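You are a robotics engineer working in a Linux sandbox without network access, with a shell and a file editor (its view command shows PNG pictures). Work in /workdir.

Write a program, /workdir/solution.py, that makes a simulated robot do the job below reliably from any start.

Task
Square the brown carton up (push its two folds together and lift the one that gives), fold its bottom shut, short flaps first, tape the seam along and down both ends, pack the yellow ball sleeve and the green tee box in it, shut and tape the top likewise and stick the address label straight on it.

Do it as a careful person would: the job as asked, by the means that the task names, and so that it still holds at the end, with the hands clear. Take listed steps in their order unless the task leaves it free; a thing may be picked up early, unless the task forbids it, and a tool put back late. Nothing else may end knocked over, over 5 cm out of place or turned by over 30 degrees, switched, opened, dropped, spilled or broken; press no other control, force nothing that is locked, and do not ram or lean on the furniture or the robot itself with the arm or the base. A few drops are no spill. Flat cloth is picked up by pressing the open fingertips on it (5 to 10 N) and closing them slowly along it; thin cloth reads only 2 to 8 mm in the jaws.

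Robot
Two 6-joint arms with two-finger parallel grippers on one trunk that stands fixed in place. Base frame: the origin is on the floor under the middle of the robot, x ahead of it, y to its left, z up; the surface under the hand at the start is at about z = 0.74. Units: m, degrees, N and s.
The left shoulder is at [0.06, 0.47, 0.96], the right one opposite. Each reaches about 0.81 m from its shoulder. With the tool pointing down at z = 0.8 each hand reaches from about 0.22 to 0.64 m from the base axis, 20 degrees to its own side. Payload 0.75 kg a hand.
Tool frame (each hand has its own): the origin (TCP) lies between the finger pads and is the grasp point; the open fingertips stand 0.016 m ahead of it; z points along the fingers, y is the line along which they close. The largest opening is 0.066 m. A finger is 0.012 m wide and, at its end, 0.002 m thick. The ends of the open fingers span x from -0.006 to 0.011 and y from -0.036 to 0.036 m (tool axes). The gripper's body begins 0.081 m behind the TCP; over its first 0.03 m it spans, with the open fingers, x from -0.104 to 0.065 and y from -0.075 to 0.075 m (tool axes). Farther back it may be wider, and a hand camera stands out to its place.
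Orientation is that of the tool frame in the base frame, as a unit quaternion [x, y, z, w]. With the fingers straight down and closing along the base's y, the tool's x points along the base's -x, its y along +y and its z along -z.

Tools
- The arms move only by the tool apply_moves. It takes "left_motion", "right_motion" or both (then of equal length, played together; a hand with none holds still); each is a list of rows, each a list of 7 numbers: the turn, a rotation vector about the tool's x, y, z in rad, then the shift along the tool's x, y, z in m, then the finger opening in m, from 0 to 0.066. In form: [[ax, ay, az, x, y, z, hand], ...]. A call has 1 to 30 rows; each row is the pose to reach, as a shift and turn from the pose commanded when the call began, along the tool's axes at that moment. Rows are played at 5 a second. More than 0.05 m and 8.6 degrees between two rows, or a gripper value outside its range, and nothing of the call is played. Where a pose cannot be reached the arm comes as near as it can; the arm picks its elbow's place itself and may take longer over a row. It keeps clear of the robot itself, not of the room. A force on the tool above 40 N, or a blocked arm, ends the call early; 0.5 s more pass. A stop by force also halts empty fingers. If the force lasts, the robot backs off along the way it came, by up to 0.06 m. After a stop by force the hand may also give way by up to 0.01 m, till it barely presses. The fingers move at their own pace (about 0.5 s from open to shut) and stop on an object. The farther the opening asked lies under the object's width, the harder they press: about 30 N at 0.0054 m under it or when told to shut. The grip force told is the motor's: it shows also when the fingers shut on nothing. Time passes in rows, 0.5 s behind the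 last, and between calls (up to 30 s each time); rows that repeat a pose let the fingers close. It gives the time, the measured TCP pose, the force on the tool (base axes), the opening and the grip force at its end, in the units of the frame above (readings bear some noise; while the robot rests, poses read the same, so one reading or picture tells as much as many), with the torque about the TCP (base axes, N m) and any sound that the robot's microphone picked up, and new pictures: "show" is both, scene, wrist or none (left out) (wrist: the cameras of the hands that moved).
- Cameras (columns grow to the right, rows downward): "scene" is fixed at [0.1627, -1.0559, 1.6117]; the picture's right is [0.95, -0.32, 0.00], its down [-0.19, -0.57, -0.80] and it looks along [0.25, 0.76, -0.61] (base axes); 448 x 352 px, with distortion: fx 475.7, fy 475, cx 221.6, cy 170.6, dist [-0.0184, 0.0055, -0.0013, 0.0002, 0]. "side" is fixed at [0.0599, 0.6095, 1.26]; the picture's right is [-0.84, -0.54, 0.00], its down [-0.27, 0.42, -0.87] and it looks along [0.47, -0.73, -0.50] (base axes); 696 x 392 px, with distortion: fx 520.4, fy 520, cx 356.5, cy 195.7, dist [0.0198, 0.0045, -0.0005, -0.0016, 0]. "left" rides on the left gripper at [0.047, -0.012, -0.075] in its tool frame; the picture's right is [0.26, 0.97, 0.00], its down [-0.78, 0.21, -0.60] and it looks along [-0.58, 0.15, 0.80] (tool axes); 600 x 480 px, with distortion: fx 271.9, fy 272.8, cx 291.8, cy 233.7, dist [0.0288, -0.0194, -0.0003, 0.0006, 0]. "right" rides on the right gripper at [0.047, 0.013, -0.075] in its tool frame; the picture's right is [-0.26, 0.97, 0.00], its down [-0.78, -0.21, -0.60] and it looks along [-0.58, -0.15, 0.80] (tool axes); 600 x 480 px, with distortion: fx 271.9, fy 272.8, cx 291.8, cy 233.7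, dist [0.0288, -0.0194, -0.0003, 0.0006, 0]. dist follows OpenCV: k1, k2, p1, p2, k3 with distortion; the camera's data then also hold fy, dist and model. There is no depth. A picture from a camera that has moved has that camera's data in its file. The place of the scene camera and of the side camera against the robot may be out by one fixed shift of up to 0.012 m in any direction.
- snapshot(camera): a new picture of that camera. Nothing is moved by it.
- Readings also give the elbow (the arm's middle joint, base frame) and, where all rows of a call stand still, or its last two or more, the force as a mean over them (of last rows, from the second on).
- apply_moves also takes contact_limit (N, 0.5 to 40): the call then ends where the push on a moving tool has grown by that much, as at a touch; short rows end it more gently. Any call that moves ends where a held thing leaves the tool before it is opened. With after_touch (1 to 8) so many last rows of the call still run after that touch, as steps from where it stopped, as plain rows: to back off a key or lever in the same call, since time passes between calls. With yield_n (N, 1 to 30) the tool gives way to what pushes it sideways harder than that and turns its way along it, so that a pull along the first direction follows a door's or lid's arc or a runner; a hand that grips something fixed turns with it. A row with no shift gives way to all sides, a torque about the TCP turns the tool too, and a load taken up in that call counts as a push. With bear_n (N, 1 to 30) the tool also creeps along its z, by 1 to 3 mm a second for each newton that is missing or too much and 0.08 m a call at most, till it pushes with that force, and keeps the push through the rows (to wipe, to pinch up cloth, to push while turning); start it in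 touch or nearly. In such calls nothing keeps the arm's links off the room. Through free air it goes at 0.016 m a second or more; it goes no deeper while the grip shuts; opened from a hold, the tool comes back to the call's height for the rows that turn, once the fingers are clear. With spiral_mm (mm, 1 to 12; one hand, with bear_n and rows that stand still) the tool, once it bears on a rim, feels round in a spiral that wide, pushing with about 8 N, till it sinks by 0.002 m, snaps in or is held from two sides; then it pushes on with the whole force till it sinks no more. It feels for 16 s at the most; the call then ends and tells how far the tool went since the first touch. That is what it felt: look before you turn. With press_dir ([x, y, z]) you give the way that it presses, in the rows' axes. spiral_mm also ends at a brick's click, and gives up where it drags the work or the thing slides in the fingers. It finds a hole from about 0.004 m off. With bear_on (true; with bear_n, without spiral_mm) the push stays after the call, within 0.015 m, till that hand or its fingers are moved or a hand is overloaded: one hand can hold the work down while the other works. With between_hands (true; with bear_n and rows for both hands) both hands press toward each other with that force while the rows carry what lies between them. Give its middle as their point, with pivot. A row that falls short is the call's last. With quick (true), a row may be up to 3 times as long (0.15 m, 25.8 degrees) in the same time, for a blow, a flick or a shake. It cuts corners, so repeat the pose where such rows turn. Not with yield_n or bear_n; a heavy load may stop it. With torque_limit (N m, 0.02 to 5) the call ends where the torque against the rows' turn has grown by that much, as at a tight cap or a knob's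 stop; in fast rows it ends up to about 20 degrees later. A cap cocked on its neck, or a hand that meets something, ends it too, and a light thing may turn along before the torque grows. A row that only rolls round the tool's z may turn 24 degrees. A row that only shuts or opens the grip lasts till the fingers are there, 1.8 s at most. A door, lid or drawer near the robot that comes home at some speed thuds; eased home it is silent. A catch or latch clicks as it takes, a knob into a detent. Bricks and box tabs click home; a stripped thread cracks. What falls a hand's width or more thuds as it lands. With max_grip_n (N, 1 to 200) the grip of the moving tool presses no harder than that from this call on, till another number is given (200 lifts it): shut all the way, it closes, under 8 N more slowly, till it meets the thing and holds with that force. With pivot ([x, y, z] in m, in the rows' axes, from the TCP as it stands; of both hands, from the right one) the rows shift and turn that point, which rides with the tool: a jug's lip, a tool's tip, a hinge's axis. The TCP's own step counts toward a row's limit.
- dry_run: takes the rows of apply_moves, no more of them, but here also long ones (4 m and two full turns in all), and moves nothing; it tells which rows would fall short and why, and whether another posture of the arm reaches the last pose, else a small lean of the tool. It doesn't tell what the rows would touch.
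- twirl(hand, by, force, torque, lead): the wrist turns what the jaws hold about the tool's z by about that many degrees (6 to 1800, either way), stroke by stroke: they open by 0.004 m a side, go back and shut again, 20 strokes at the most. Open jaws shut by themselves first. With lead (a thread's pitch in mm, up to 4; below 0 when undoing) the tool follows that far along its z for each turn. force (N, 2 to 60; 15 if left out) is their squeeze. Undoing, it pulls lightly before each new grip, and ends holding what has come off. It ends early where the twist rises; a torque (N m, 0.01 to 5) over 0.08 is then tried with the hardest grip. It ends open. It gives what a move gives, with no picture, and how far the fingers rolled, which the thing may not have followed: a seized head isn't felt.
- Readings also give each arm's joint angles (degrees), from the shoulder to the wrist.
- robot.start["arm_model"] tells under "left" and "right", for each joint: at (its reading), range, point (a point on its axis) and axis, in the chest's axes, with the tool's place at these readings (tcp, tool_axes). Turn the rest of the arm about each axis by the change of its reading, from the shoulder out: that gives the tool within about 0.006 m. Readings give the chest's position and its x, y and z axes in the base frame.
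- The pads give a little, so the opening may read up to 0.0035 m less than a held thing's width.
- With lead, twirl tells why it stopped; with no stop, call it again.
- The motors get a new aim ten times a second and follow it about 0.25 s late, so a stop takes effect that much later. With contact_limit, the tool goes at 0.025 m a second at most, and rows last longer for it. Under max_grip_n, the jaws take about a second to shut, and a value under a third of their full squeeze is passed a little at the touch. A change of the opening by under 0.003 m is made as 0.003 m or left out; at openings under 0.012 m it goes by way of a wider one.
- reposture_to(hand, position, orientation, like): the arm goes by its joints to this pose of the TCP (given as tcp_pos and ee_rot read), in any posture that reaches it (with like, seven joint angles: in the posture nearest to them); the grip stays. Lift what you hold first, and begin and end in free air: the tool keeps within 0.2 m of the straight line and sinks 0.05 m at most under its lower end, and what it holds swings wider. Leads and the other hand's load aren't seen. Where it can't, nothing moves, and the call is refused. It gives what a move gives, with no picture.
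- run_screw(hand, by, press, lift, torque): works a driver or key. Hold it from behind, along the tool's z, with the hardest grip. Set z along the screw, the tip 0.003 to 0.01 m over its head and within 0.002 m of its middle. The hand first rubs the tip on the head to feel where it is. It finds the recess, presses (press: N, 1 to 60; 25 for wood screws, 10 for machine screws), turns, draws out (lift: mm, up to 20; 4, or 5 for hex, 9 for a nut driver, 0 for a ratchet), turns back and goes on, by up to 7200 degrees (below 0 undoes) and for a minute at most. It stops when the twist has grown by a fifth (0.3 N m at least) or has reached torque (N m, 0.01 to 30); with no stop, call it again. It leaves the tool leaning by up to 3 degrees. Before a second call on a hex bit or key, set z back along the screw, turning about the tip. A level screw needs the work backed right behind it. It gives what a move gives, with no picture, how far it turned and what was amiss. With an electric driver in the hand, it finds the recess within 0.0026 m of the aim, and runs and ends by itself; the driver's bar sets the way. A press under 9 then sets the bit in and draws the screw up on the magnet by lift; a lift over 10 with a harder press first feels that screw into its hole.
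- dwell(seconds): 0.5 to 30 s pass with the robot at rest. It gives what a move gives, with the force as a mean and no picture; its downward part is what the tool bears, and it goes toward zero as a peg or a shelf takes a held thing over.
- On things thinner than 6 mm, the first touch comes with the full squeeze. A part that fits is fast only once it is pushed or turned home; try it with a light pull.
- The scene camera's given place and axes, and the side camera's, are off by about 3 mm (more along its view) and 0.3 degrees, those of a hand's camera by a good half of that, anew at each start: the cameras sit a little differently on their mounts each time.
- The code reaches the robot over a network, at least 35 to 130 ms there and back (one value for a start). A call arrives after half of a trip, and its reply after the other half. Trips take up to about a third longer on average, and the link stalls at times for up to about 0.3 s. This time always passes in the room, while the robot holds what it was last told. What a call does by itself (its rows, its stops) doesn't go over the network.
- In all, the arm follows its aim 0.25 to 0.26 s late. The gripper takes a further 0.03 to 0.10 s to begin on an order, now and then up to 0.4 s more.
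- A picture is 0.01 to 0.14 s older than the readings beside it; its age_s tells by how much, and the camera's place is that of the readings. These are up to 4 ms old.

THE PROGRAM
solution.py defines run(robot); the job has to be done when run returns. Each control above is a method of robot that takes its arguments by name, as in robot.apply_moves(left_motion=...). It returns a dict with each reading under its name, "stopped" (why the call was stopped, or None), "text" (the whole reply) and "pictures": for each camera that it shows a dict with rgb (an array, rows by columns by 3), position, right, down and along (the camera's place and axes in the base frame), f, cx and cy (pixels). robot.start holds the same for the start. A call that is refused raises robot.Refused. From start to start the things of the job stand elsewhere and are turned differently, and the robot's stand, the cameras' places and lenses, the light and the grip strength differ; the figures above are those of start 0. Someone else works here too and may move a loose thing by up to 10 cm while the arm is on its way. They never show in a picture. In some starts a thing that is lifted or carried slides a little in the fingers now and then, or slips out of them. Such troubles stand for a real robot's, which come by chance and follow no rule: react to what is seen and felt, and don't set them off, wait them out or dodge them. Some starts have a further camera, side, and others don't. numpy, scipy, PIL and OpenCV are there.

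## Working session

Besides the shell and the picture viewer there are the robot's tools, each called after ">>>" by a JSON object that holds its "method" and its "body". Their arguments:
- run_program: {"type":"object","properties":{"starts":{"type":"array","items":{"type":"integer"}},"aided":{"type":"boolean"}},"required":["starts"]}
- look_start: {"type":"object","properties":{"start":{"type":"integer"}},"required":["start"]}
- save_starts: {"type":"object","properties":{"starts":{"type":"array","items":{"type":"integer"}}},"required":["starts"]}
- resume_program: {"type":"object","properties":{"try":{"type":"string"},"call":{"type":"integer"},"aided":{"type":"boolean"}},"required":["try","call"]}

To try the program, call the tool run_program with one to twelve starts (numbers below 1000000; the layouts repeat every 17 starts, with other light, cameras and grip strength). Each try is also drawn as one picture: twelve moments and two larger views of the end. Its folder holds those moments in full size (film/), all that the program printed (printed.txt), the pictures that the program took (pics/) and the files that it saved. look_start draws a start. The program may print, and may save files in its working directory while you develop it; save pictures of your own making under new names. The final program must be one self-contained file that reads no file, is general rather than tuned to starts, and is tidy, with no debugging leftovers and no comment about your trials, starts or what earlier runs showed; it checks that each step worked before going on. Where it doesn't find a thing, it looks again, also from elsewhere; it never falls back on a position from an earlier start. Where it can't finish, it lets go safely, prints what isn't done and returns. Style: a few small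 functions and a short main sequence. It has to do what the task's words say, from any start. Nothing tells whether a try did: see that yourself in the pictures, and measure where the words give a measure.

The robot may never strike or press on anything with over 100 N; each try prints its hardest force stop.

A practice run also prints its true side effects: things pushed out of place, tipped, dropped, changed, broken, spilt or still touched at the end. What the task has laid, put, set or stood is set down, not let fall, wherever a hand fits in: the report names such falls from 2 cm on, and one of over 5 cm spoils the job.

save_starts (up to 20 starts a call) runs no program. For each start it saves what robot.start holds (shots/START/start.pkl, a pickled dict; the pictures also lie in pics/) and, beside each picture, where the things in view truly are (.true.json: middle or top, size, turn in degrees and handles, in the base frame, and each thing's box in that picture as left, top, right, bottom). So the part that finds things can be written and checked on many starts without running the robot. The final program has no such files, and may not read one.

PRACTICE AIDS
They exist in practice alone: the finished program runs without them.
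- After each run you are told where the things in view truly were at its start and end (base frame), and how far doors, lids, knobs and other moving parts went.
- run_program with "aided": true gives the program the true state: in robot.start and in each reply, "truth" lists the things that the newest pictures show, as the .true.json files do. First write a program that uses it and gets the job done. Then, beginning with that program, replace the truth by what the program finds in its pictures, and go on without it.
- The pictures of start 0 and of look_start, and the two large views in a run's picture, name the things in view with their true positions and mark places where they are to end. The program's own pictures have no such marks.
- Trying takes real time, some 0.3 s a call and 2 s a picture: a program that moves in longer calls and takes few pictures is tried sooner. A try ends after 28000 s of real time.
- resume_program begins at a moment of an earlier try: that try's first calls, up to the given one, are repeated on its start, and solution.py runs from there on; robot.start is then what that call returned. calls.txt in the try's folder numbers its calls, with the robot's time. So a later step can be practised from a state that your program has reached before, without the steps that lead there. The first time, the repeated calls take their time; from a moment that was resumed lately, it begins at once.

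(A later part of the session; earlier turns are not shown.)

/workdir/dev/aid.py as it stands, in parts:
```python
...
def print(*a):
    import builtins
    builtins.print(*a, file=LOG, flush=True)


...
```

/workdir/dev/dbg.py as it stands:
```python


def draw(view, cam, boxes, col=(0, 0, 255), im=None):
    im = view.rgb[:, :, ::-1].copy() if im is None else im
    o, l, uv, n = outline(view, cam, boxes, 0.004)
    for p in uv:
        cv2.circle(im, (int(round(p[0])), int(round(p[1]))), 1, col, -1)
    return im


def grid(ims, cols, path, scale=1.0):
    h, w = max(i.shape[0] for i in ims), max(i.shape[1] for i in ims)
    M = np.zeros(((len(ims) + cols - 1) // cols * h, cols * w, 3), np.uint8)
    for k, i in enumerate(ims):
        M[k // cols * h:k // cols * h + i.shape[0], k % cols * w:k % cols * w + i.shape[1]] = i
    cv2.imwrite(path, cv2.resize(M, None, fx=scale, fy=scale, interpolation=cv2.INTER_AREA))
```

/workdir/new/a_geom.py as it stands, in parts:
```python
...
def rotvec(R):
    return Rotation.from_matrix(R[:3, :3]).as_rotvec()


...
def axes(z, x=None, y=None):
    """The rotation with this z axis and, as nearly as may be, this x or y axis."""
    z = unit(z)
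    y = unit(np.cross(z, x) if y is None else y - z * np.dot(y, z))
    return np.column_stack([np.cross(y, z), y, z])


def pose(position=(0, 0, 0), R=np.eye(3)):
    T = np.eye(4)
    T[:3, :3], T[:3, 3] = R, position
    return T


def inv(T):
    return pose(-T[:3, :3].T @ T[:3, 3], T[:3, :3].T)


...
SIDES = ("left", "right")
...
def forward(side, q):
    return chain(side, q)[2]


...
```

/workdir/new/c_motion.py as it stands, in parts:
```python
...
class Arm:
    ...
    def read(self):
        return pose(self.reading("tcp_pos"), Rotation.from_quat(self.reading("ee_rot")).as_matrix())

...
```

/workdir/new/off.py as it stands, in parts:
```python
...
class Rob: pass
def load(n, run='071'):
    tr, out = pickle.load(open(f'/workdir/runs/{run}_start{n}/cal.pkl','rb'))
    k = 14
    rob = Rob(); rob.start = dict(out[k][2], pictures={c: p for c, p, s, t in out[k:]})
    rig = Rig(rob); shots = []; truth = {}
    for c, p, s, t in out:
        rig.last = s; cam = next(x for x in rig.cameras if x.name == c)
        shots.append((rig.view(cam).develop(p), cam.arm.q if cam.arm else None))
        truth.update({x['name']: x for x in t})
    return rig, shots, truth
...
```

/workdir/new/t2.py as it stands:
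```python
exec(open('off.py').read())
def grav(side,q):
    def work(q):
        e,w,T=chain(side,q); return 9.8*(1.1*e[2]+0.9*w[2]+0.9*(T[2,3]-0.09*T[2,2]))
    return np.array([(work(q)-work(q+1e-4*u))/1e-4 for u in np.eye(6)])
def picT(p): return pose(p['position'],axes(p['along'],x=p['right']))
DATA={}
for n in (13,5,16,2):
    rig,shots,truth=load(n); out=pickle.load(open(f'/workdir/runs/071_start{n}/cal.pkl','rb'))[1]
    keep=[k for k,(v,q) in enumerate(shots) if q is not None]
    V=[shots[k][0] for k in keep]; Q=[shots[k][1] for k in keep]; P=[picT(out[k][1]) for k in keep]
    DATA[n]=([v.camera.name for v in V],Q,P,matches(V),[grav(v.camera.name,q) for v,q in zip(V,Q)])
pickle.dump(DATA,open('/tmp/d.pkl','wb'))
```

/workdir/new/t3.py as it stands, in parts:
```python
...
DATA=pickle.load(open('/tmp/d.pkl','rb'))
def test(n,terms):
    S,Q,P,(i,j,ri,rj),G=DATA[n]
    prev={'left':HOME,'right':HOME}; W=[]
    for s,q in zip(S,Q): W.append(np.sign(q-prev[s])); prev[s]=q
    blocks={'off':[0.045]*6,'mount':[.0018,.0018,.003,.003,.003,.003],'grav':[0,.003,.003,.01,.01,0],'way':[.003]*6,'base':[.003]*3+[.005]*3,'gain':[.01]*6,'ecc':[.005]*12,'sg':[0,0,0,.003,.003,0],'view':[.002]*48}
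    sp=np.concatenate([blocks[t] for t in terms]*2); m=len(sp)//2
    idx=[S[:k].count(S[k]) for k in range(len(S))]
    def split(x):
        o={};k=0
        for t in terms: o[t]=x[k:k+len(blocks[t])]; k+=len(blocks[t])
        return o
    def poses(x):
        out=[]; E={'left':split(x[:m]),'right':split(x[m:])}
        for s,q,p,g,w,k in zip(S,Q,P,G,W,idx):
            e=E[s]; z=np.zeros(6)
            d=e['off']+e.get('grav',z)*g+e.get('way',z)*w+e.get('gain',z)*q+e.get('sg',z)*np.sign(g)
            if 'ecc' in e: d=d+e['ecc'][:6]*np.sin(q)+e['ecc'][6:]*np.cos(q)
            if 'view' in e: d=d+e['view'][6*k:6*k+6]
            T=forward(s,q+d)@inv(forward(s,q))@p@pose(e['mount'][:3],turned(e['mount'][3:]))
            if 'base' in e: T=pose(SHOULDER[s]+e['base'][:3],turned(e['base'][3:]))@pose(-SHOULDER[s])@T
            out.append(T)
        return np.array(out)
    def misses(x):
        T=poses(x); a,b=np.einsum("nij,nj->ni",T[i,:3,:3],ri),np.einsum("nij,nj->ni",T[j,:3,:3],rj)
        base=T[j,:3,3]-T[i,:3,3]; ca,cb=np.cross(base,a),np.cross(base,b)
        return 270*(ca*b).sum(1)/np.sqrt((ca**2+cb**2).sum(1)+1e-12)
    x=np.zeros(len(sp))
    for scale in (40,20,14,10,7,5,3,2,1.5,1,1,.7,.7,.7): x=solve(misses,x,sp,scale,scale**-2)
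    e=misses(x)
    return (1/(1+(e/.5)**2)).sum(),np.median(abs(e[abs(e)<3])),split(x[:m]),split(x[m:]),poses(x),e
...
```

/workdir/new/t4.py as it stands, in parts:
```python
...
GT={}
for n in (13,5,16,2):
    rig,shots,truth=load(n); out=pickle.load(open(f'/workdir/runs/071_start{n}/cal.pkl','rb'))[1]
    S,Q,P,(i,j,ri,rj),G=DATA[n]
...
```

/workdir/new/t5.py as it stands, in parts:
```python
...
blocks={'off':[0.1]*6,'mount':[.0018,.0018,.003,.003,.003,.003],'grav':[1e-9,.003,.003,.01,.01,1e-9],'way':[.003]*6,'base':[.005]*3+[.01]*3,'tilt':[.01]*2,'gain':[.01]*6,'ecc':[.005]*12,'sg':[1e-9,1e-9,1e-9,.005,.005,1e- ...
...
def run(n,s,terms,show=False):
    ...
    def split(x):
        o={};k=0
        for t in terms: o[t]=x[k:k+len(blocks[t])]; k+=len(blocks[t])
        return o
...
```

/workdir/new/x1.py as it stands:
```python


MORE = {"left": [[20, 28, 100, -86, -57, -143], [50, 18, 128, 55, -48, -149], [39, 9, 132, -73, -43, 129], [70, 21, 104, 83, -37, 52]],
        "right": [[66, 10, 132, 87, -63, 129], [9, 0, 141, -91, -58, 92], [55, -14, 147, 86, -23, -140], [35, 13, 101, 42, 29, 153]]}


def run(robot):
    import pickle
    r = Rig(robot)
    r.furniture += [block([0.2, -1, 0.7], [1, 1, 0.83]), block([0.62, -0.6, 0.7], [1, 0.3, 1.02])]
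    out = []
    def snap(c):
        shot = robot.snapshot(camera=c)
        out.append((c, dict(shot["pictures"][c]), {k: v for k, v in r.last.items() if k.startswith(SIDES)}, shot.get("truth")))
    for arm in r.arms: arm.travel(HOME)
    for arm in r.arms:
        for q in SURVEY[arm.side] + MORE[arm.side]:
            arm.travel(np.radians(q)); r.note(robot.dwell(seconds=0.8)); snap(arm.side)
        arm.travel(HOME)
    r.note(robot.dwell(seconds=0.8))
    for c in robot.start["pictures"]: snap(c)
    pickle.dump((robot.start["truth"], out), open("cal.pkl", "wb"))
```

>>> {"method": "run_program", "body": {"starts": [13,5,16,9,4], "aided": true}}

```text
start 13: the program ran to its end; ended at 121 s after 103 calls; force stops 0; side effects: none; picture: runs/072_start13/film.png
truly, at the start (base frame, m): brown carton middle [0.48, -0.225, 0.742], turned -90.0 degrees; yellow ball sleeve middle [0.494, 0.112, 0.763], turned -171.0 degrees; brown carton inside top [0.435, -0.225, 0.818], turned -90.0 degrees; green tee box middle [0.455, -0.009, 0.755], turned 73.0 degrees; address label middle [0.601, 0.03, 0.815], turned -90.0 degrees; brown carton back bottom flap middle [0.391, -0.375, 0.751], turned to 0.0 degrees (shut 90.0, open 0.0); brown carton front bottom flap middle [0.391, -0.225, 0.742], turned to 0.0 degrees (shut 90.0, open 0.0); brown carton left bottom flap middle [0.395, -0.195, 0.748], turned to 0.0 degrees (shut 90.0, open 0.0); brown carton right bottom flap middle [0.395, -0.405, 0.744], turned to -0.0 degrees (shut 90.0, open 0.0); brown carton back wall middle [0.48, -0.375, 0.751], turned to 178.0 degrees (shut 90.0, open 0.0); brown carton left wall middle [0.48, -0.195, 0.748], turned to 2.0 degrees (shut 90.0, open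 0.0); brown carton right wall middle [0.48, -0.405, 0.744], turned to 2.0 degrees (shut 90.0, open 0.0); brown carton back top flap middle [0.569, -0.375, 0.751], turned to 0.0 degrees (shut 90.0, open 0.0); brown carton left top flap middle [0.565, -0.195, 0.748], turned to 0.0 degrees (shut 90.0, open 0.0); brown carton front top flap middle [0.569, -0.225, 0.742], turned to 0.0 degrees (shut 90.0, open 0.0); brown carton right top flap middle [0.565, -0.405, 0.744], turned to -0.0 degrees (shut 90.0, open 0.0)
truly, at the end (base frame, m): brown carton middle [0.48, -0.225, 0.742], turned -90.0 degrees; yellow ball sleeve middle [0.494, 0.112, 0.763], turned -171.0 degrees; brown carton inside top [0.435, -0.225, 0.818], turned -90.0 degrees; green tee box middle [0.455, -0.009, 0.755], turned 73.0 degrees; address label middle [0.601, 0.03, 0.815], turned -90.0 degrees; brown carton back bottom flap middle [0.391, -0.375, 0.751], turned to 0.0 degrees (shut 90.0, open 0.0); brown carton back wall middle [0.48, -0.375, 0.751], turned to 178.0 degrees (shut 90.0, open 0.0); brown carton right bottom flap middle [0.395, -0.405, 0.744], turned to -0.0 degrees (shut 90.0, open 0.0); brown carton right wall middle [0.48, -0.405, 0.744], turned to 2.0 degrees (shut 90.0, open 0.0); brown carton back top flap middle [0.569, -0.375, 0.751], turned to 0.0 degrees (shut 90.0, open 0.0); brown carton right top flap middle [0.565, -0.405, 0.744], turned to -0.0 degrees (shut 90.0, open 0.0); brown carton front bottom flap middle [0.391, -0.225, 0.742], turned to 0.0 degrees (shut 90.0, open 0.0); brown carton left bottom flap middle [0.395, -0.195, 0.748], turned to 0.0 degrees (shut 90.0, open 0.0); brown carton left wall middle [0.48, -0.195, 0.748], turned to 2.0 degrees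 (shut 90.0, open 0.0); brown carton front top flap middle [0.569, -0.225, 0.742], turned to 0.0 degrees (shut 90.0, open 0.0); brown carton left top flap middle [0.565, -0.195, 0.748], turned to 0.0 degrees (shut 90.0, open 0.0)
truly, parts that move: brown carton back bottom flap turns from 90 (shut) to 0 (open) degrees: 0 at the start, 0 to 0 on the way, 0 at the end; brown carton front bottom flap turns from 90 (shut) to 0 (open) degrees: 0 at the start, 0 to 0 on the way, 0 at the end; brown carton left bottom flap turns from 90 (shut) to 0 (open) degrees: 0 at the start, 0 to 0 on the way, 0 at the end; brown carton right bottom flap turns from 90 (shut) to 0 (open) degrees: -0 at the start, -0 to -0 on the way, -0 at the end; brown carton back wall turns from 90 (shut) to 0 (open) degrees: 178 at the start, 178 to 178 on the way, 178 at the end; brown carton left wall turns from 90 (shut) to 0 (open) degrees: 2 at the start, 2 to 2 on the way, 2 at the end; brown carton right wall turns from 90 (shut) to 0 (open) degrees: 2 at the start, 2 to 2 on the way, 2 at the end; brown carton back top flap turns from 90 (shut) to 0 (open) degrees: 0 at the start, 0 to 0 on the way, 0 at the end

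start 5: the program ran to its end; ended at 129 s after 103 calls; force stops 0; side effects: none; picture: runs/072_start5/film.png
truly, at the start (base frame, m): brown carton middle [0.482, -0.173, 0.742], turned -90.0 degrees; yellow ball sleeve middle [0.285, 0.143, 0.763], turned -111.0 degrees; brown carton inside top [0.437, -0.173, 0.818], turned -90.0 degrees; green tee box middle [0.378, 0.068, 0.755], turned 93.0 degrees; address label middle [0.489, 0.018, 0.815], turned -87.0 degrees; label feeder middle [0.524, 0.019, 0.777], turned -87.0 degrees; brown carton left bottom flap middle [0.397, -0.143, 0.748], turned to 0.0 degrees (shut 90.0, open 0.0); brown carton front bottom flap middle [0.393, -0.174, 0.742], turned to 0.0 degrees (shut 90.0, open 0.0); brown carton back bottom flap middle [0.394, -0.324, 0.751], turned to 0.0 degrees (shut 90.0, open 0.0); brown carton right bottom flap middle [0.398, -0.354, 0.744], turned to -0.0 degrees (shut 90.0, open 0.0); brown carton left wall middle [0.482, -0.143, 0.748], turned to 2.0 degrees (shut 90.0, open 0.0); brown carton back wall middle [0.483, -0.323, 0.751], turned to 178.0 degrees (shut 90.0, open 0.0); brown carton right wall middle [0.483, -0.353, 0.744], turned to 2.0 degrees (shut 90.0, open 0.0); brown carton left top flap middle [0.567, -0.142, 0.748], turned to 0.0 degrees (shut 90.0, open 0.0); brown carton front top flap middle [0.571, -0.172, 0.742], turned to 0.0 degrees (shut 90.0, open 0.0); brown carton back top flap middle [0.572, -0.322, 0.751], turned to 0.0 degrees (shut 90.0, open 0.0)
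truly, at the end (base frame, m): brown carton middle [0.482, -0.173, 0.742], turned -90.0 degrees; yellow ball sleeve middle [0.285, 0.143, 0.763], turned -111.0 degrees; brown carton inside top [0.437, -0.173, 0.818], turned -90.0 degrees; green tee box middle [0.378, 0.068, 0.755], turned 93.0 degrees; address label middle [0.489, 0.018, 0.815], turned -87.0 degrees; brown carton back bottom flap middle [0.394, -0.324, 0.751], turned to 0.0 degrees (shut 90.0, open 0.0); brown carton right bottom flap middle [0.398, -0.354, 0.744], turned to -0.0 degrees (shut 90.0, open 0.0); brown carton back wall middle [0.483, -0.323, 0.751], turned to 178.0 degrees (shut 90.0, open 0.0); brown carton right wall middle [0.483, -0.353, 0.744], turned to 2.0 degrees (shut 90.0, open 0.0); brown carton back top flap middle [0.572, -0.322, 0.751], turned to 0.0 degrees (shut 90.0, open 0.0); brown carton right top flap middle [0.568, -0.352, 0.744], turned to -0.0 degrees (shut 90.0, open 0.0); brown carton front bottom flap middle [0.393, -0.174, 0.742], turned to 0.0 degrees (shut 90.0, open 0.0); red tape gun middle [0.518, -0.584, 0.769], turned -7.0 degrees; brown carton left bottom flap middle [0.397, -0.143, 0.748], turned to 0.0 degrees (shut 90.0, open 0.0); brown carton left wall middle [0.482, -0.143, 0.748], turned to 2.0 degrees (shut 90.0, open 0.0); brown carton front top flap middle [0.571, -0.172, 0.742], turned to 0.0 degrees (shut 90.0, open 0.0)
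truly, parts that move: brown carton left bottom flap turns from 90 (shut) to 0 (open) degrees: 0 at the start, 0 to 0 on the way, 0 at the end; brown carton front bottom flap turns from 90 (shut) to 0 (open) degrees: 0 at the start, 0 to 0 on the way, 0 at the end; brown carton back bottom flap turns from 90 (shut) to 0 (open) degrees: 0 at the start, 0 to 0 on the way, 0 at the end; brown carton right bottom flap turns from 90 (shut) to 0 (open) degrees: -0 at the start, -0 to -0 on the way, -0 at the end; brown carton left wall turns from 90 (shut) to 0 (open) degrees: 2 at the start, 2 to 2 on the way, 2 at the end; brown carton back wall turns from 90 (shut) to 0 (open) degrees: 178 at the start, 178 to 178 on the way, 178 at the end; brown carton right wall turns from 90 (shut) to 0 (open) degrees: 2 at the start, 2 to 2 on the way, 2 at the end; brown carton left top flap turns from 90 (shut) to 0 (open) degrees: 0 at the start, 0 to 0 on the way, 0 at the end

start 16: the program ran to its end; ended at 128 s after 103 calls; force stops 0; side effects: none; picture: runs/072_start16/film.png
truly, at the start (base frame, m): brown carton middle [0.383, -0.335, 0.742], turned -61.0 degrees; yellow ball sleeve middle [0.389, 0.079, 0.763], turned -120.0 degrees; brown carton inside top [0.344, -0.357, 0.818], turned -61.0 degrees; green tee box middle [0.513, -0.139, 0.755], turned 81.0 degrees; address label middle [0.604, -0.099, 0.815], turned -81.0 degrees; brown carton left bottom flap middle [0.294, -0.35, 0.748], turned to 0.0 degrees (shut 90.0, open 0.0); brown carton front bottom flap middle [0.306, -0.378, 0.742], turned to 0.0 degrees (shut 90.0, open 0.0); brown carton left wall middle [0.369, -0.309, 0.748], turned to 2.0 degrees (shut 90.0,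 open 0.0); brown carton back bottom flap middle [0.378, -0.509, 0.751], turned to 0.0 degrees (shut 90.0, open 0.0); brown carton left top flap middle [0.443, -0.268, 0.748], turned to 0.0 degrees (shut 90.0, open 0.0); brown carton front top flap middle [0.461, -0.292, 0.742], turned to 0.0 degrees (shut 90.0, open 0.0); brown carton back wall middle [0.456, -0.466, 0.751], turned to 178.0 degrees (shut 90.0, open 0.0); brown carton right bottom flap middle [0.396, -0.534, 0.744], turned to -0.0 degrees (shut 90.0, open 0.0); brown carton right wall middle [0.47, -0.493, 0.744], turned to 2.0 degrees (shut 90.0, open 0.0); brown carton back top flap middle [0.534, -0.423, 0.751], turned to 0.0 degrees (shut 90.0, open 0.0); brown carton right top flap middle [0.545, -0.452, 0.744], turned to -0.0 degrees (shut 90.0, open 0.0)
truly, at the end (base frame, m): brown carton middle [0.383, -0.335, 0.742], turned -61.0 degrees; yellow ball sleeve middle [0.389, 0.079, 0.763], turned -120.0 degrees; brown carton inside top [0.344, -0.357, 0.818], turned -61.0 degrees; green tee box middle [0.513, -0.139, 0.755], turned 81.0 degrees; address label middle [0.604, -0.099, 0.815], turned -81.0 degrees; brown carton left wall middle [0.369, -0.309, 0.748], turned to 2.0 degrees (shut 90.0, open 0.0); brown carton back wall middle [0.456, -0.466, 0.751], turned to 178.0 degrees (shut 90.0, open 0.0); brown carton left top flap middle [0.443, -0.268, 0.748], turned to 0.0 degrees (shut 90.0, open 0.0); brown carton front top flap middle [0.461, -0.292, 0.742], turned to 0.0 degrees (shut 90.0, open 0.0); brown carton back top flap middle [0.534, -0.423, 0.751], turned to 0.0 degrees (shut 90.0, open 0.0); brown carton left bottom flap middle [0.294, -0.35, 0.748], turned to 0.0 degrees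 (shut 90.0, open 0.0); brown carton front bottom flap middle [0.306, -0.378, 0.742], turned to 0.0 degrees (shut 90.0, open 0.0); brown carton back bottom flap middle [0.378, -0.509, 0.751], turned to 0.0 degrees (shut 90.0, open 0.0); brown carton right wall middle [0.47, -0.493, 0.744], turned to 2.0 degrees (shut 90.0, open 0.0); brown carton right top flap middle [0.545, -0.452, 0.744], turned to -0.0 degrees (shut 90.0, open 0.0); brown carton right bottom flap middle [0.396, -0.534, 0.744], turned to -0.0 degrees (shut 90.0, open 0.0)
truly, parts that move: brown carton left bottom flap turns from 90 (shut) to 0 (open) degrees: 0 at the start, 0 to 0 on the way, 0 at the end; brown carton front bottom flap turns from 90 (shut) to 0 (open) degrees: 0 at the start, 0 to 0 on the way, 0 at the end; brown carton left wall turns from 90 (shut) to 0 (open) degrees: 2 at the start, 2 to 2 on the way, 2 at the end; brown carton back bottom flap turns from 90 (shut) to 0 (open) degrees: 0 at the start, 0 to 0 on the way, 0 at the end; brown carton left top flap turns from 90 (shut) to 0 (open) degrees: 0 at the start, 0 to 0 on the way, 0 at the end; brown carton front top flap turns from 90 (shut) to 0 (open) degrees: 0 at the start, 0 to 0 on the way, 0 at the end; brown carton back wall turns from 90 (shut) to 0 (open) degrees: 178 at the start, 178 to 178 on the way, 178 at the end; brown carton right bottom flap turns from 90 (shut) to 0 (open) degrees: -0 at the start, -0 to -0 on the way, -0 at the end

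start 9: the program ran to its end; ended at 126 s after 103 calls; force stops 0; side effects: none; picture: runs/072_start9/film.png
truly, at the start (base frame, m): brown carton middle [0.431, -0.163, 0.742], turned -44.0 degrees; yellow ball sleeve middle [0.385, 0.072, 0.763], turned 43.0 degrees; brown carton inside top [0.4, -0.196, 0.818], turned -44.0 degrees; green tee box middle [0.45, 0.198, 0.755], turned -152.0 degrees; address label middle [0.536, 0.065, 0.815], turned -113.0 degrees; brown carton left bottom flap middle [0.35, -0.204, 0.748], turned to 0.0 degrees (shut 90.0, open 0.0); brown carton left wall middle [0.409, -0.143, 0.748], turned to 2.0 degrees (shut 90.0, open 0.0); brown carton front bottom flap middle [0.369, -0.228, 0.742], turned to 0.0 degrees (shut 90.0, open 0.0); brown carton left top flap middle [0.467, -0.081, 0.748], turned to 0.0 degrees (shut 90.0, open 0.0); brown carton front top flap middle [0.492, -0.099, 0.742], turned to 0.0 degrees (shut 90.0, open 0.0); brown carton back bottom flap middle [0.478, -0.331, 0.751], turned to 0.0 degrees (shut 90.0, open 0.0); brown carton back wall middle [0.539, -0.267, 0.751], turned to 178.0 degrees (shut 90.0, open 0.0); label feeder middle [0.568, 0.051, 0.777], turned -113.0 degrees; brown carton right bottom flap middle [0.503, -0.349, 0.744], turned to -0.0 degrees (shut 90.0, open 0.0); brown carton right wall middle [0.561, -0.288, 0.744], turned to 2.0 degrees (shut 90.0, open 0.0); brown carton back top flap middle [0.6, -0.202, 0.751], turned to 0.0 degrees (shut 90.0, open 0.0)
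truly, at the end (base frame, m): yellow ball sleeve middle [0.385, 0.072, 0.763], turned 43.0 degrees; brown carton inside top [0.4, -0.196, 0.818], turned -44.0 degrees; green tee box middle [0.45, 0.198, 0.755], turned -152.0 degrees; address label middle [0.536, 0.065, 0.815], turned -113.0 degrees; brown carton back bottom flap middle [0.478, -0.331, 0.751], turned to 0.0 degrees (shut 90.0, open 0.0); red tape gun middle [0.469, -0.508, 0.769], turned 18.0 degrees; brown carton right bottom flap middle [0.503, -0.349, 0.744], turned to -0.0 degrees (shut 90.0, open 0.0); brown carton back wall middle [0.539, -0.267, 0.751], turned to 178.0 degrees (shut 90.0, open 0.0); brown carton front bottom flap middle [0.369, -0.228, 0.742], turned to 0.0 degrees (shut 90.0, open 0.0); brown carton right wall middle [0.561, -0.288, 0.744], turned to 2.0 degrees (shut 90.0, open 0.0); brown carton left bottom flap middle [0.35, -0.204, 0.748], turned to 0.0 degrees (shut 90.0, open 0.0); brown carton left wall middle [0.409, -0.143, 0.748], turned to 2.0 degrees (shut 90.0, open 0.0); brown carton back top flap middle [0.6, -0.202, 0.751], turned to 0.0 degrees (shut 90.0, open 0.0)
truly, parts that move: brown carton left bottom flap turns from 90 (shut) to 0 (open) degrees: 0 at the start, 0 to 0 on the way, 0 at the end; brown carton left wall turns from 90 (shut) to 0 (open) degrees: 2 at the start, 2 to 2 on the way, 2 at the end; brown carton front bottom flap turns from 90 (shut) to 0 (open) degrees: 0 at the start, 0 to 0 on the way, 0 at the end; brown carton left top flap turns from 90 (shut) to 0 (open) degrees: 0 at the start, 0 to 0 on the way, 0 at the end; brown carton front top flap turns from 90 (shut) to 0 (open) degrees: 0 at the start, 0 to 0 on the way,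 0 at the end; brown carton back bottom flap turns from 90 (shut) to 0 (open) degrees: 0 at the start, 0 to 0 on the way, 0 at the end; brown carton back wall turns from 90 (shut) to 0 (open) degrees: 178 at the start, 178 to 178 on the way, 178 at the end; brown carton right bottom flap turns from 90 (shut) to 0 (open) degrees: -0 at the start, -0 to -0 on the way, -0 at the end

start 4: the program ran to its end; ended at 132 s after 103 calls; force stops 0; side effects: none; picture: runs/072_start4/film.png
truly, at the start (base frame, m): brown carton middle [0.461, -0.156, 0.742], turned -123.0 degrees; yellow ball sleeve middle [0.33, 0.104, 0.763], turned 106.0 degrees; brown carton inside top [0.424, -0.131, 0.818], turned -123.0 degrees; green tee box middle [0.466, 0.112, 0.755], turned 16.0 degrees; address label middle [0.589, 0.095, 0.815], turned -63.0 degrees; brown carton back bottom flap middle [0.305, -0.233, 0.751], turned to 0.0 degrees (shut 90.0, open 0.0); brown carton back wall middle [0.379, -0.281, 0.751], turned to 178.0 degrees (shut 90.0, open 0.0); brown carton right bottom flap middle [0.291, -0.26, 0.744], turned to -0.0 degrees (shut 90.0, open 0.0); brown carton left bottom flap middle [0.406, -0.084, 0.748], turned to 0.0 degrees (shut 90.0, open 0.0); brown carton front bottom flap middle [0.386, -0.107, 0.742], turned to 0.0 degrees (shut 90.0, open 0.0); brown carton right wall middle [0.362, -0.307, 0.744], turned to 2.0 degrees (shut 90.0, open 0.0); brown carton left wall middle [0.477, -0.131, 0.748], turned to 2.0 degrees (shut 90.0, open 0.0); brown carton back top flap middle [0.453, -0.33, 0.751], turned to 0.0 degrees (shut 90.0, open 0.0); brown carton right top flap middle [0.434, -0.353, 0.744], turned to -0.0 degrees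 (shut 90.0, open 0.0); brown carton front top flap middle [0.535, -0.204, 0.742], turned to 0.0 degrees (shut 90.0, open 0.0); brown carton left top flap middle [0.548, -0.177, 0.748], turned to 0.0 degrees (shut 90.0, open 0.0)
truly, at the end (base frame, m): brown carton middle [0.461, -0.156, 0.742], turned -123.0 degrees; yellow ball sleeve middle [0.33, 0.104, 0.763], turned 106.0 degrees; brown carton inside top [0.424, -0.131, 0.818], turned -123.0 degrees; green tee box middle [0.466, 0.112, 0.755], turned 16.0 degrees; address label middle [0.589, 0.095, 0.815], turned -63.0 degrees; brown carton back top flap middle [0.453, -0.33, 0.751], turned to 0.0 degrees (shut 90.0, open 0.0); brown carton right top flap middle [0.434, -0.353, 0.744], turned to -0.0 degrees (shut 90.0, open 0.0); brown carton back wall middle [0.379, -0.281, 0.751], turned to 178.0 degrees (shut 90.0, open 0.0); brown carton right wall middle [0.362, -0.307, 0.744], turned to 2.0 degrees (shut 90.0, open 0.0); brown carton back bottom flap middle [0.305, -0.233, 0.751], turned to 0.0 degrees (shut 90.0, open 0.0); brown carton right bottom flap middle [0.291, -0.26, 0.744], turned to -0.0 degrees (shut 90.0, open 0.0); brown carton front top flap middle [0.535, -0.204, 0.742], turned to 0.0 degrees (shut 90.0, open 0.0); red tape gun middle [0.564, -0.558, 0.769], turned 3.0 degrees; brown carton left top flap middle [0.548, -0.177, 0.748], turned to 0.0 degrees (shut 90.0, open 0.0); brown carton left wall middle [0.477, -0.131, 0.748], turned to 2.0 degrees (shut 90.0, open 0.0); brown carton front bottom flap middle [0.386, -0.107, 0.742], turned to 0.0 degrees (shut 90.0, open 0.0)
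truly, parts that move: brown carton back bottom flap turns from 90 (shut) to 0 (open) degrees: 0 at the start, 0 to 0 on the way, 0 at the end; brown carton back wall turns from 90 (shut) to 0 (open) degrees: 178 at the start, 178 to 178 on the way, 178 at the end; brown carton right bottom flap turns from 90 (shut) to 0 (open) degrees: -0 at the start, -0 to -0 on the way, -0 at the end; brown carton left bottom flap turns from 90 (shut) to 0 (open) degrees: 0 at the start, 0 to 0 on the way, 0 at the end; brown carton front bottom flap turns from 90 (shut) to 0 (open) degrees: 0 at the start, 0 to 0 on the way, 0 at the end; brown carton right wall turns from 90 (shut) to 0 (open) degrees: 2 at the start, 2 to 2 on the way, 2 at the end; brown carton left wall turns from 90 (shut) to 0 (open) degrees: 2 at the start, 2 to 2 on the way, 2 at the end; brown carton back top flap turns from 90 (shut) to 0 (open) degrees: 0 at the start, 0 to 0 on the way, 0 at the end
```

```bash
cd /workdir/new
sed -i "s/def load(n, run='071'):/def load(n, run='072'):/; s/    k = 14/    k = 14 if run == '071' else 22/" off.py
sed -i "s/(13,5,16,2)/(13,5,16,9,4)/; s/071_start/072_start/" t2.py t4.py
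python3 t2.py; time python3 t4.py; python3 t5.py
```

```text
13 pic-vs-read mm [0.7 0.7 0.9 0.5 0.9 1.4 1.1 1.2 1.3 0.3 1.  1.1 0.5 0.8 1.  0.7 0.7 1.1 1.1 0.3 0.7 0.7 0.  0. ]Traceback (most recent call last):
  File "/workdir/new/t4.py", line 10, in <module>
    T0=test(n,['off','mount','view'])[4]
       ~~~~^^^^^^^^^^^^^^^^^^^^^^^^^^
  File "<string>", line 30, in test
  File "/workdir/new/b_vision.py", line 79, in solve
    miss = misses(x)
  File "<string>", line 26, in misses
  File "<string>", line 20, in poses
ValueError: operands could not be broadcast together with shapes (6,) (0,) 

real	0m0.580s
user	0m0.694s
sys	0m0.089s
Traceback (most recent call last):
  File "/workdir/new/t5.py", line 39, in <module>
    print('%-16s'%' '.join(extra),'  '.join('%.1f/%.2f'%run(n,s,['off','mount']+extra) for n in DATA for s in SIDES))
                                  ~~~~~~~~~^^^^^^^^^^^^^^^^^^^^^^^^^^^^^^^^^^^^^^^^^^^^^^^^^^^^^^^^^^^^^^^^^^^^^^^^^
  File "/workdir/new/t5.py", line 39, in <genexpr>
    print('%-16s'%' '.join(extra),'  '.join('%.1f/%.2f'%run(n,s,['off','mount']+extra) for n in DATA for s in SIDES))
                                                        ~~~^^^^^^^^^^^^^^^^^^^^^^^^^^^
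  File "/workdir/new/t5.py", line 33, in run
    r=least_squares(res,np.zeros(len(sp))); E=r.fun[:-len(sp)].reshape(-1,6)
  File "/workdir/new/t5.py", line 30, in res
    D=GT[n][k]@inv(T)@F
      ~~~~~^^^
IndexError: index 23 is out of bounds for axis 0 with size 16
```

```bash
cd /workdir/new; sed -i "s/'view':\[.002\]\*48/'view':[.002]*72/" t3.py; cat > t6.py <<'EOF'
exec(open('off.py').read())
out=pickle.load(open(f'/workdir/runs/072_start13/cal.pkl','rb'))[1]
for c,p,s,t in out[:11]:
    F=forward(c,np.radians(np.delete(s[c+'_joint angles'],2))); Rd=pose(s[c+'_tcp_pos'],Rotation.from_quat(s[c+'_ee_rot']).as_matrix()); P=pose(p['position'],axes(p['along'],x=p['right']))
    a=inv(F)@Rd; b=inv(F)@P
    if 'b0' not in dir(): b0=b
    print((Rd-F)[:3,3]*1000,np.degrees(rotvec(a)),'| cam in fk',b[:3,3]*1000,np.degrees(rotvec(inv(b0)@b)))
EOF
python3 t6.py; time python3 t4.py | grep epi; python3 t5.py
```

```text
[ 0.09 -0.07  0.63] [-0.01 -0.19 -0.03] | cam in fk [ 47.73 -12.75 -75.88] [0. 0. 0.]
[0.53 0.4  0.45] [ 0.01 -0.15  0.09] | cam in fk [ 47.55 -13.06 -75.79] [-0.02 -0.02  0.04]
[0.19 0.08 0.03] [ 0.11 -0.15 -0.09] | cam in fk [ 47.6  -12.48 -75.62] [-0.01  0.01 -0.08]
[-0.28 -0.15 -0.03] [-0.01 -0.02  0.05] | cam in fk [ 47.77 -12.84 -75.72] [0.02 0.   0.13]
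[0.1  0.08 1.04] [-0.05 -0.05 -0.11] | cam in fk [ 47.13 -11.81 -76.33] [0.07 0.1  0.03]
[0.35 0.31 0.38] [ 0.06  0.   -0.16] | cam in fk [ 47.19 -12.39 -76.3 ] [ 0.08 -0.02 -0.04]
[-0.46 -0.34 -0.08] [-0.03 -0.07 -0.04] | cam in fk [ 46.48 -12.22 -75.97] [ 0.02  0.   -0.06]
[-0.1   0.47 -0.92] [-0.04 -0.08 -0.14] | cam in fk [ 46.87 -11.9  -75.17] [-0.1   0.08 -0.04]
[-0.32 -0.23  0.24] [-0.02 -0.1  -0.1 ] | cam in fk [ 46.73 -11.81 -76.11] [ 0.02  0.03 -0.03]
[0.09 0.3  0.41] [ 0.01 -0.12  0.03] | cam in fk [ 47.44 -13.23 -75.39] [ 0.06  0.02 -0.  ]
[-0.09 -0.05  0.05] [-0.05 -0.08 -0.09] | cam in fk [ 47.73 -12.43 -75.83] [ 0.    0.01 -0.05]
epi 0.18819112320494336 edge 0.4131167815877624 0.2235203693772243 5504
epi 0.1944942502197864 edge 0.32246494094913397 0.10380458876062257 4429
epi 0.20470449349689462 edge 0.3885232328077663 0.20816488632084365 4642
epi 0.19249947926447125 edge 0.46127495093090026 0.10402867901122995 5061
epi 0.2023653854387784 edge 0.33074785853474115 0.13892225007243744 4436
                 4.7/0.39  5.7/0.81  3.0/0.35  6.4/0.77  4.1/0.35  5.0/0.61  4.4/0.58  2.3/0.34  6.0/0.68  4.6/0.41
tilt             4.7/0.35  3.3/0.30  2.7/0.24  5.3/0.46  3.4/0.20  4.5/0.40  3.0/0.31  2.3/0.30  4.9/0.37  3.9/0.34
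base             2.9/0.20  2.2/0.20  1.6/0.12  1.4/0.18  3.0/0.19  2.7/0.33  2.3/0.22  1.7/0.24  3.1/0.22  1.9/0.23
grav             4.5/0.40  5.7/0.78  2.9/0.35  6.1/0.77  4.0/0.35  4.9/0.57  4.1/0.57  2.4/0.31  5.6/0.68  4.6/0.41
way              4.6/0.38  5.7/0.80  3.0/0.35  6.2/0.77  4.0/0.35  4.6/0.60  4.2/0.58  2.1/0.35  5.9/0.67  4.2/0.40
sg               4.6/0.38  5.8/0.77  2.9/0.35  6.4/0.74  4.1/0.35  5.1/0.57  4.4/0.56  2.4/0.31  5.9/0.67  4.6/0.42
gain             3.3/0.41  5.6/0.81  2.9/0.34  5.9/0.77  3.0/0.39  4.2/0.61  3.7/0.59  2.2/0.33  4.6/0.71  3.6/0.40
ecc              3.4/0.38  5.5/0.80  2.9/0.33  5.8/0.74  3.1/0.35  4.2/0.60  3.7/0.56  2.2/0.32  4.7/0.69  3.7/0.40
dh               4.2/0.26  5.2/0.44  2.5/0.13  5.6/0.31  3.9/0.24  4.7/0.47  4.0/0.32  1.9/0.28  5.3/0.37  3.9/0.30
base grav        2.7/0.22  2.2/0.20  1.5/0.12  1.4/0.18  2.9/0.21  2.6/0.33  2.2/0.22  1.6/0.22  2.9/0.23  1.9/0.22
base sg          2.7/0.20  2.2/0.20  1.5/0.12  1.4/0.18  3.0/0.20  2.7/0.33  2.3/0.22  1.7/0.23  3.0/0.21  1.9/0.23
base way         2.6/0.23  2.1/0.19  1.5/0.11  1.4/0.17  2.8/0.20  2.4/0.32  2.1/0.23  1.6/0.25  2.9/0.23  1.7/0.22
base gain        1.7/0.22  1.7/0.20  1.5/0.11  1.4/0.17  1.9/0.24  2.6/0.32  1.7/0.22  1.7/0.23  2.1/0.24  1.5/0.20
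base dh          1.3/0.17  1.8/0.20  1.4/0.11  1.3/0.17  1.5/0.18  2.3/0.33  1.7/0.22  1.7/0.23  1.8/0.22  1.5/0.23
base ecc         1.9/0.20  1.8/0.19  1.5/0.10  1.4/0.16  2.1/0.21  2.6/0.29  1.8/0.19  1.7/0.23  2.3/0.23  1.6/0.19
13 left {'off': [0.23, 1.09, -0.92, -0.85, -2.61, 4.58], 'base': [-9.91, 1.62, 9.25, 3.17, 6.52, -0.04]}
13 right {'off': [-0.52, 0.12, -0.88, 1.77, 1.03, -1.63], 'base': [1.05, -5.63, 2.41, 8.17, 15.76, -0.09]}
5 left {'off': [-0.49, 0.39, 0.18, 2.12, -0.77, 2.87], 'base': [2.06, 4.13, 4.0, -1.36, 1.69, 0.09]}
5 right {'off': [-1.6, 0.28, 0.17, 4.54, 1.65, -3.05], 'base': [7.7, -3.67, 4.97, 7.92, 5.6, -0.28]}
16 left {'off': [0.59, 0.34, -0.37, -1.41, -0.8, -0.15], 'base': [-3.69, 2.74, 3.22, 7.98, -5.81, -0.1]}
16 right {'off': [0.25, 0.37, 0.05, -1.54, -1.03, -4.22], 'base': [-7.79, 1.06, 0.26, 3.14, -10.48, 0.04]}
9 left {'off': [1.16, 0.03, -0.86, -3.74, -0.16, -2.18], 'base': [-4.74, -3.12, 0.9, 13.37, 2.01, -0.2]}
9 right {'off': [-0.24, -0.04, 0.19, 0.62, -0.45, -2.94], 'base': [-1.9, -0.96, -2.06, 1.14, -4.57, -0.04]}
4 left {'off': [0.83, 0.81, -0.66, -2.29, -2.78, 0.74], 'base': [-10.28, 0.55, 8.3, 12.51, -2.25, -0.15]}
4 right {'off': [-0.32, 0.04, 0.09, 0.68, -1.86, 2.14], 'base': [-5.48, -2.06, -2.31, 11.78, 0.19, -0.06]}
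real	1m57.926s
user	2m10.731s
sys	0m0.593s
```

```bash
cd /workdir/new; cat > t6.py <<'EOF'
exec(open('t5.py').read().split("if __name__")[0])
blocks['dh']=np.array([1e-9,1e-9,.005,1e-9,1e-9,.005,1e-9,1e-9,.005]+[1e-9]*9)
for n in DATA:
    for s in SIDES: print('%.1f/%.2f'%run(n,s,['off','mount','base','dh'],True))
for k in range(17):
    st=pickle.load(open(f'/workdir/shots/{k}/start.pkl','rb'))
    d=[(forward(c,np.radians(np.delete(st[c+'_joint angles'],2)))[:3,3]-st[c+'_tcp_pos'])*1000 for c in SIDES]
    print(k,st['chest position'],np.round(d,1).tolist(),end='; ')
EOF
python3 t6.py | sed 's/0.0, //g; s/-0.0, //g'
```

```text
Traceback (most recent call last):
  File "/workdir/new/t6.py", line 1, in <module>
    exec(open('t5.py').read().split("if __name__")[0])
    ~~~~^^^^^^^^^^^^^^^^^^^^^^^^^^^^^^^^^^^^^^^^^^^^^^
  File "<string>", line 1
    exec(open('t3.py').read().split("
                                    ^
SyntaxError: unterminated string literal (detected at line 1)
```

```bash
cd /workdir/new; sed -i '1s/.*/exec(open("t5.py").read().rsplit("if __name__",1)[0])/' t6.py; python3 t6.py | sed 's/-\?0\.0, //g'
```

```text
13 left {'off': [0.28, 0.64, -0.52, -0.84, -2.6, 4.64], 'base': [-13.48, 5.85, 7.33, 4.4, 6.56, -0.05], 'dh': [4.73, 4.99, 1.34, 0.0]}
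1.4/0.20
13 right {'off': [-0.51, -0.78, 1.77, 1.04, -1.62], 'base': [-0.46, -6.84, 0.89, 8.0, 15.9, -0.09], 'dh': [3.27, 1.92, -0.56, 0.0]}
1.8/0.20
5 left {'off': [-0.49, 0.28, 0.28, 2.13, -0.77, 2.88], 'base': [1.1, 5.2, 4.06, -1.06, 1.72, 0.09], 'dh': [0.73, 1.42, 0.24, 0.0]}
1.4/0.12
5 right {'off': [-1.6, 0.18, 0.26, 4.55, 1.66, -3.05], 'base': [6.8, -4.33, 4.95, 7.83, 5.67, -0.28], 'dh': [1.03, 1.36, 0.14, 0.0]}
1.3/0.18
16 left {'off': [0.64, -0.15, 0.06, -1.37, -0.78, -0.1], 'base': [-7.57, 7.31, 3.0, 9.45, -5.93, -0.11], 'dh': [3.38, 5.91, 0.17, 0.0]}
1.5/0.20
16 right {'off': [0.26, 0.25, 0.15, -1.52, -1.01, -4.21], 'base': [-9.46, -0.36, -1.03, 2.77, -10.5, 0.05], 'dh': [3.26, 2.09, 2.66, 0.0]}
2.4/0.33
9 left {'off': [1.19, -0.22, -0.64, -3.72, -0.15, -2.15], 'base': [-6.67, -0.7, -0.95, 14.13, 2.07, -0.21], 'dh': [3.41, 2.61, 0.42, 0.0]}
1.8/0.23
9 right {'off': [-0.25, -0.02, 0.17, 0.62, -0.46, -2.95], 'base': [-1.43, -0.58, -2.01, 1.28, -4.55, -0.04], 'dh': [-0.6, -0.52, -2.39, 0.0]}
1.7/0.24
4 left {'off': [0.87, 0.43, -0.34, -2.27, -2.77, 0.79], 'base': [-13.26, 4.28, 5.79, 13.62, -2.22, -0.15], 'dh': [4.93, 3.92, 3.12, 0.0]}
2.1/0.22
4 right {'off': [-0.31, -0.1, 0.22, 0.69, -1.84, 2.15], 'base': [-6.82, -3.11, -2.59, 11.55, 0.21, -0.05], 'dh': [1.76, 1.97, 1.08, 0.0]}
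1.6/0.23
0 [-0.0001, 0.9598] [[-0.1, -0.1, -0.0], [-0.1, 0.4, -0.3]]; 1 [-0.0001, 0.0001, 0.9599] [[0.2, 0.1, -0.2], [-0.3, -0.3, -0.3]]; 2 [0.0001, 0.9601] [[0.2, 0.2, 0.2], [-0.3, -0.4, -0.1]]; 3 [0.0001, 0.96] [[-0.2, 0.1, -0.4], [-0.2, 0.1, -0.5]]; 4 [0.0001, 0.9599] [[0.1, 0.1, 0.5], [-0.1, -0.3, -0.4]]; 5 [-0.0001, 0.0001, 0.9599] [[0.3, -0.4], [-0.1, 0.3, -0.5]]; 6 [-0.0001, 0.0002, 0.9601] [[0.3, 0.2, -0.4], [-0.4, -0.3]]; 7 [0.9602] [[-0.5, 0.1, -0.2], [-0.5, 0.2, -0.9]]; 8 [-0.0001, 0.9601] [[-0.4, 0.3, -0.1], [0.2, 0.1, -0.1]]; 9 [0.0001, 0.0001, 0.9598] [[0.4, 0.3, -0.1], [0.4, -0.3]]; 10 [0.0001, 0.9598] [[-0.1, -0.2, 0.1], [0.2, -0.3, -0.3]]; 11 [0.0001, -0.0001, 0.96] [[0.2, 0.1, -0.4], [-0.6, 0.2, -0.2]]; 12 [0.0001, 0.9601] [[-0.4, -0.2], [-0.3, 0.2, -0.1]]; 13 [0.96] [[0.2, -0.5], [-0.1, -0.1, -0.5]]; 14 [0.0001, -0.0002, 0.96] [[-0.2, -0.1, 0.1], [0.2, -0.6]]; 15 [0.0002, 0.0001, 0.96] [[-0.1, 0.1, 0.3], [-0.2, 0.6, -0.1]]; 16 [0.0001, 0.96] [[0.2, -0.1, 0.2], [-0.2, -0.4]]; 
```

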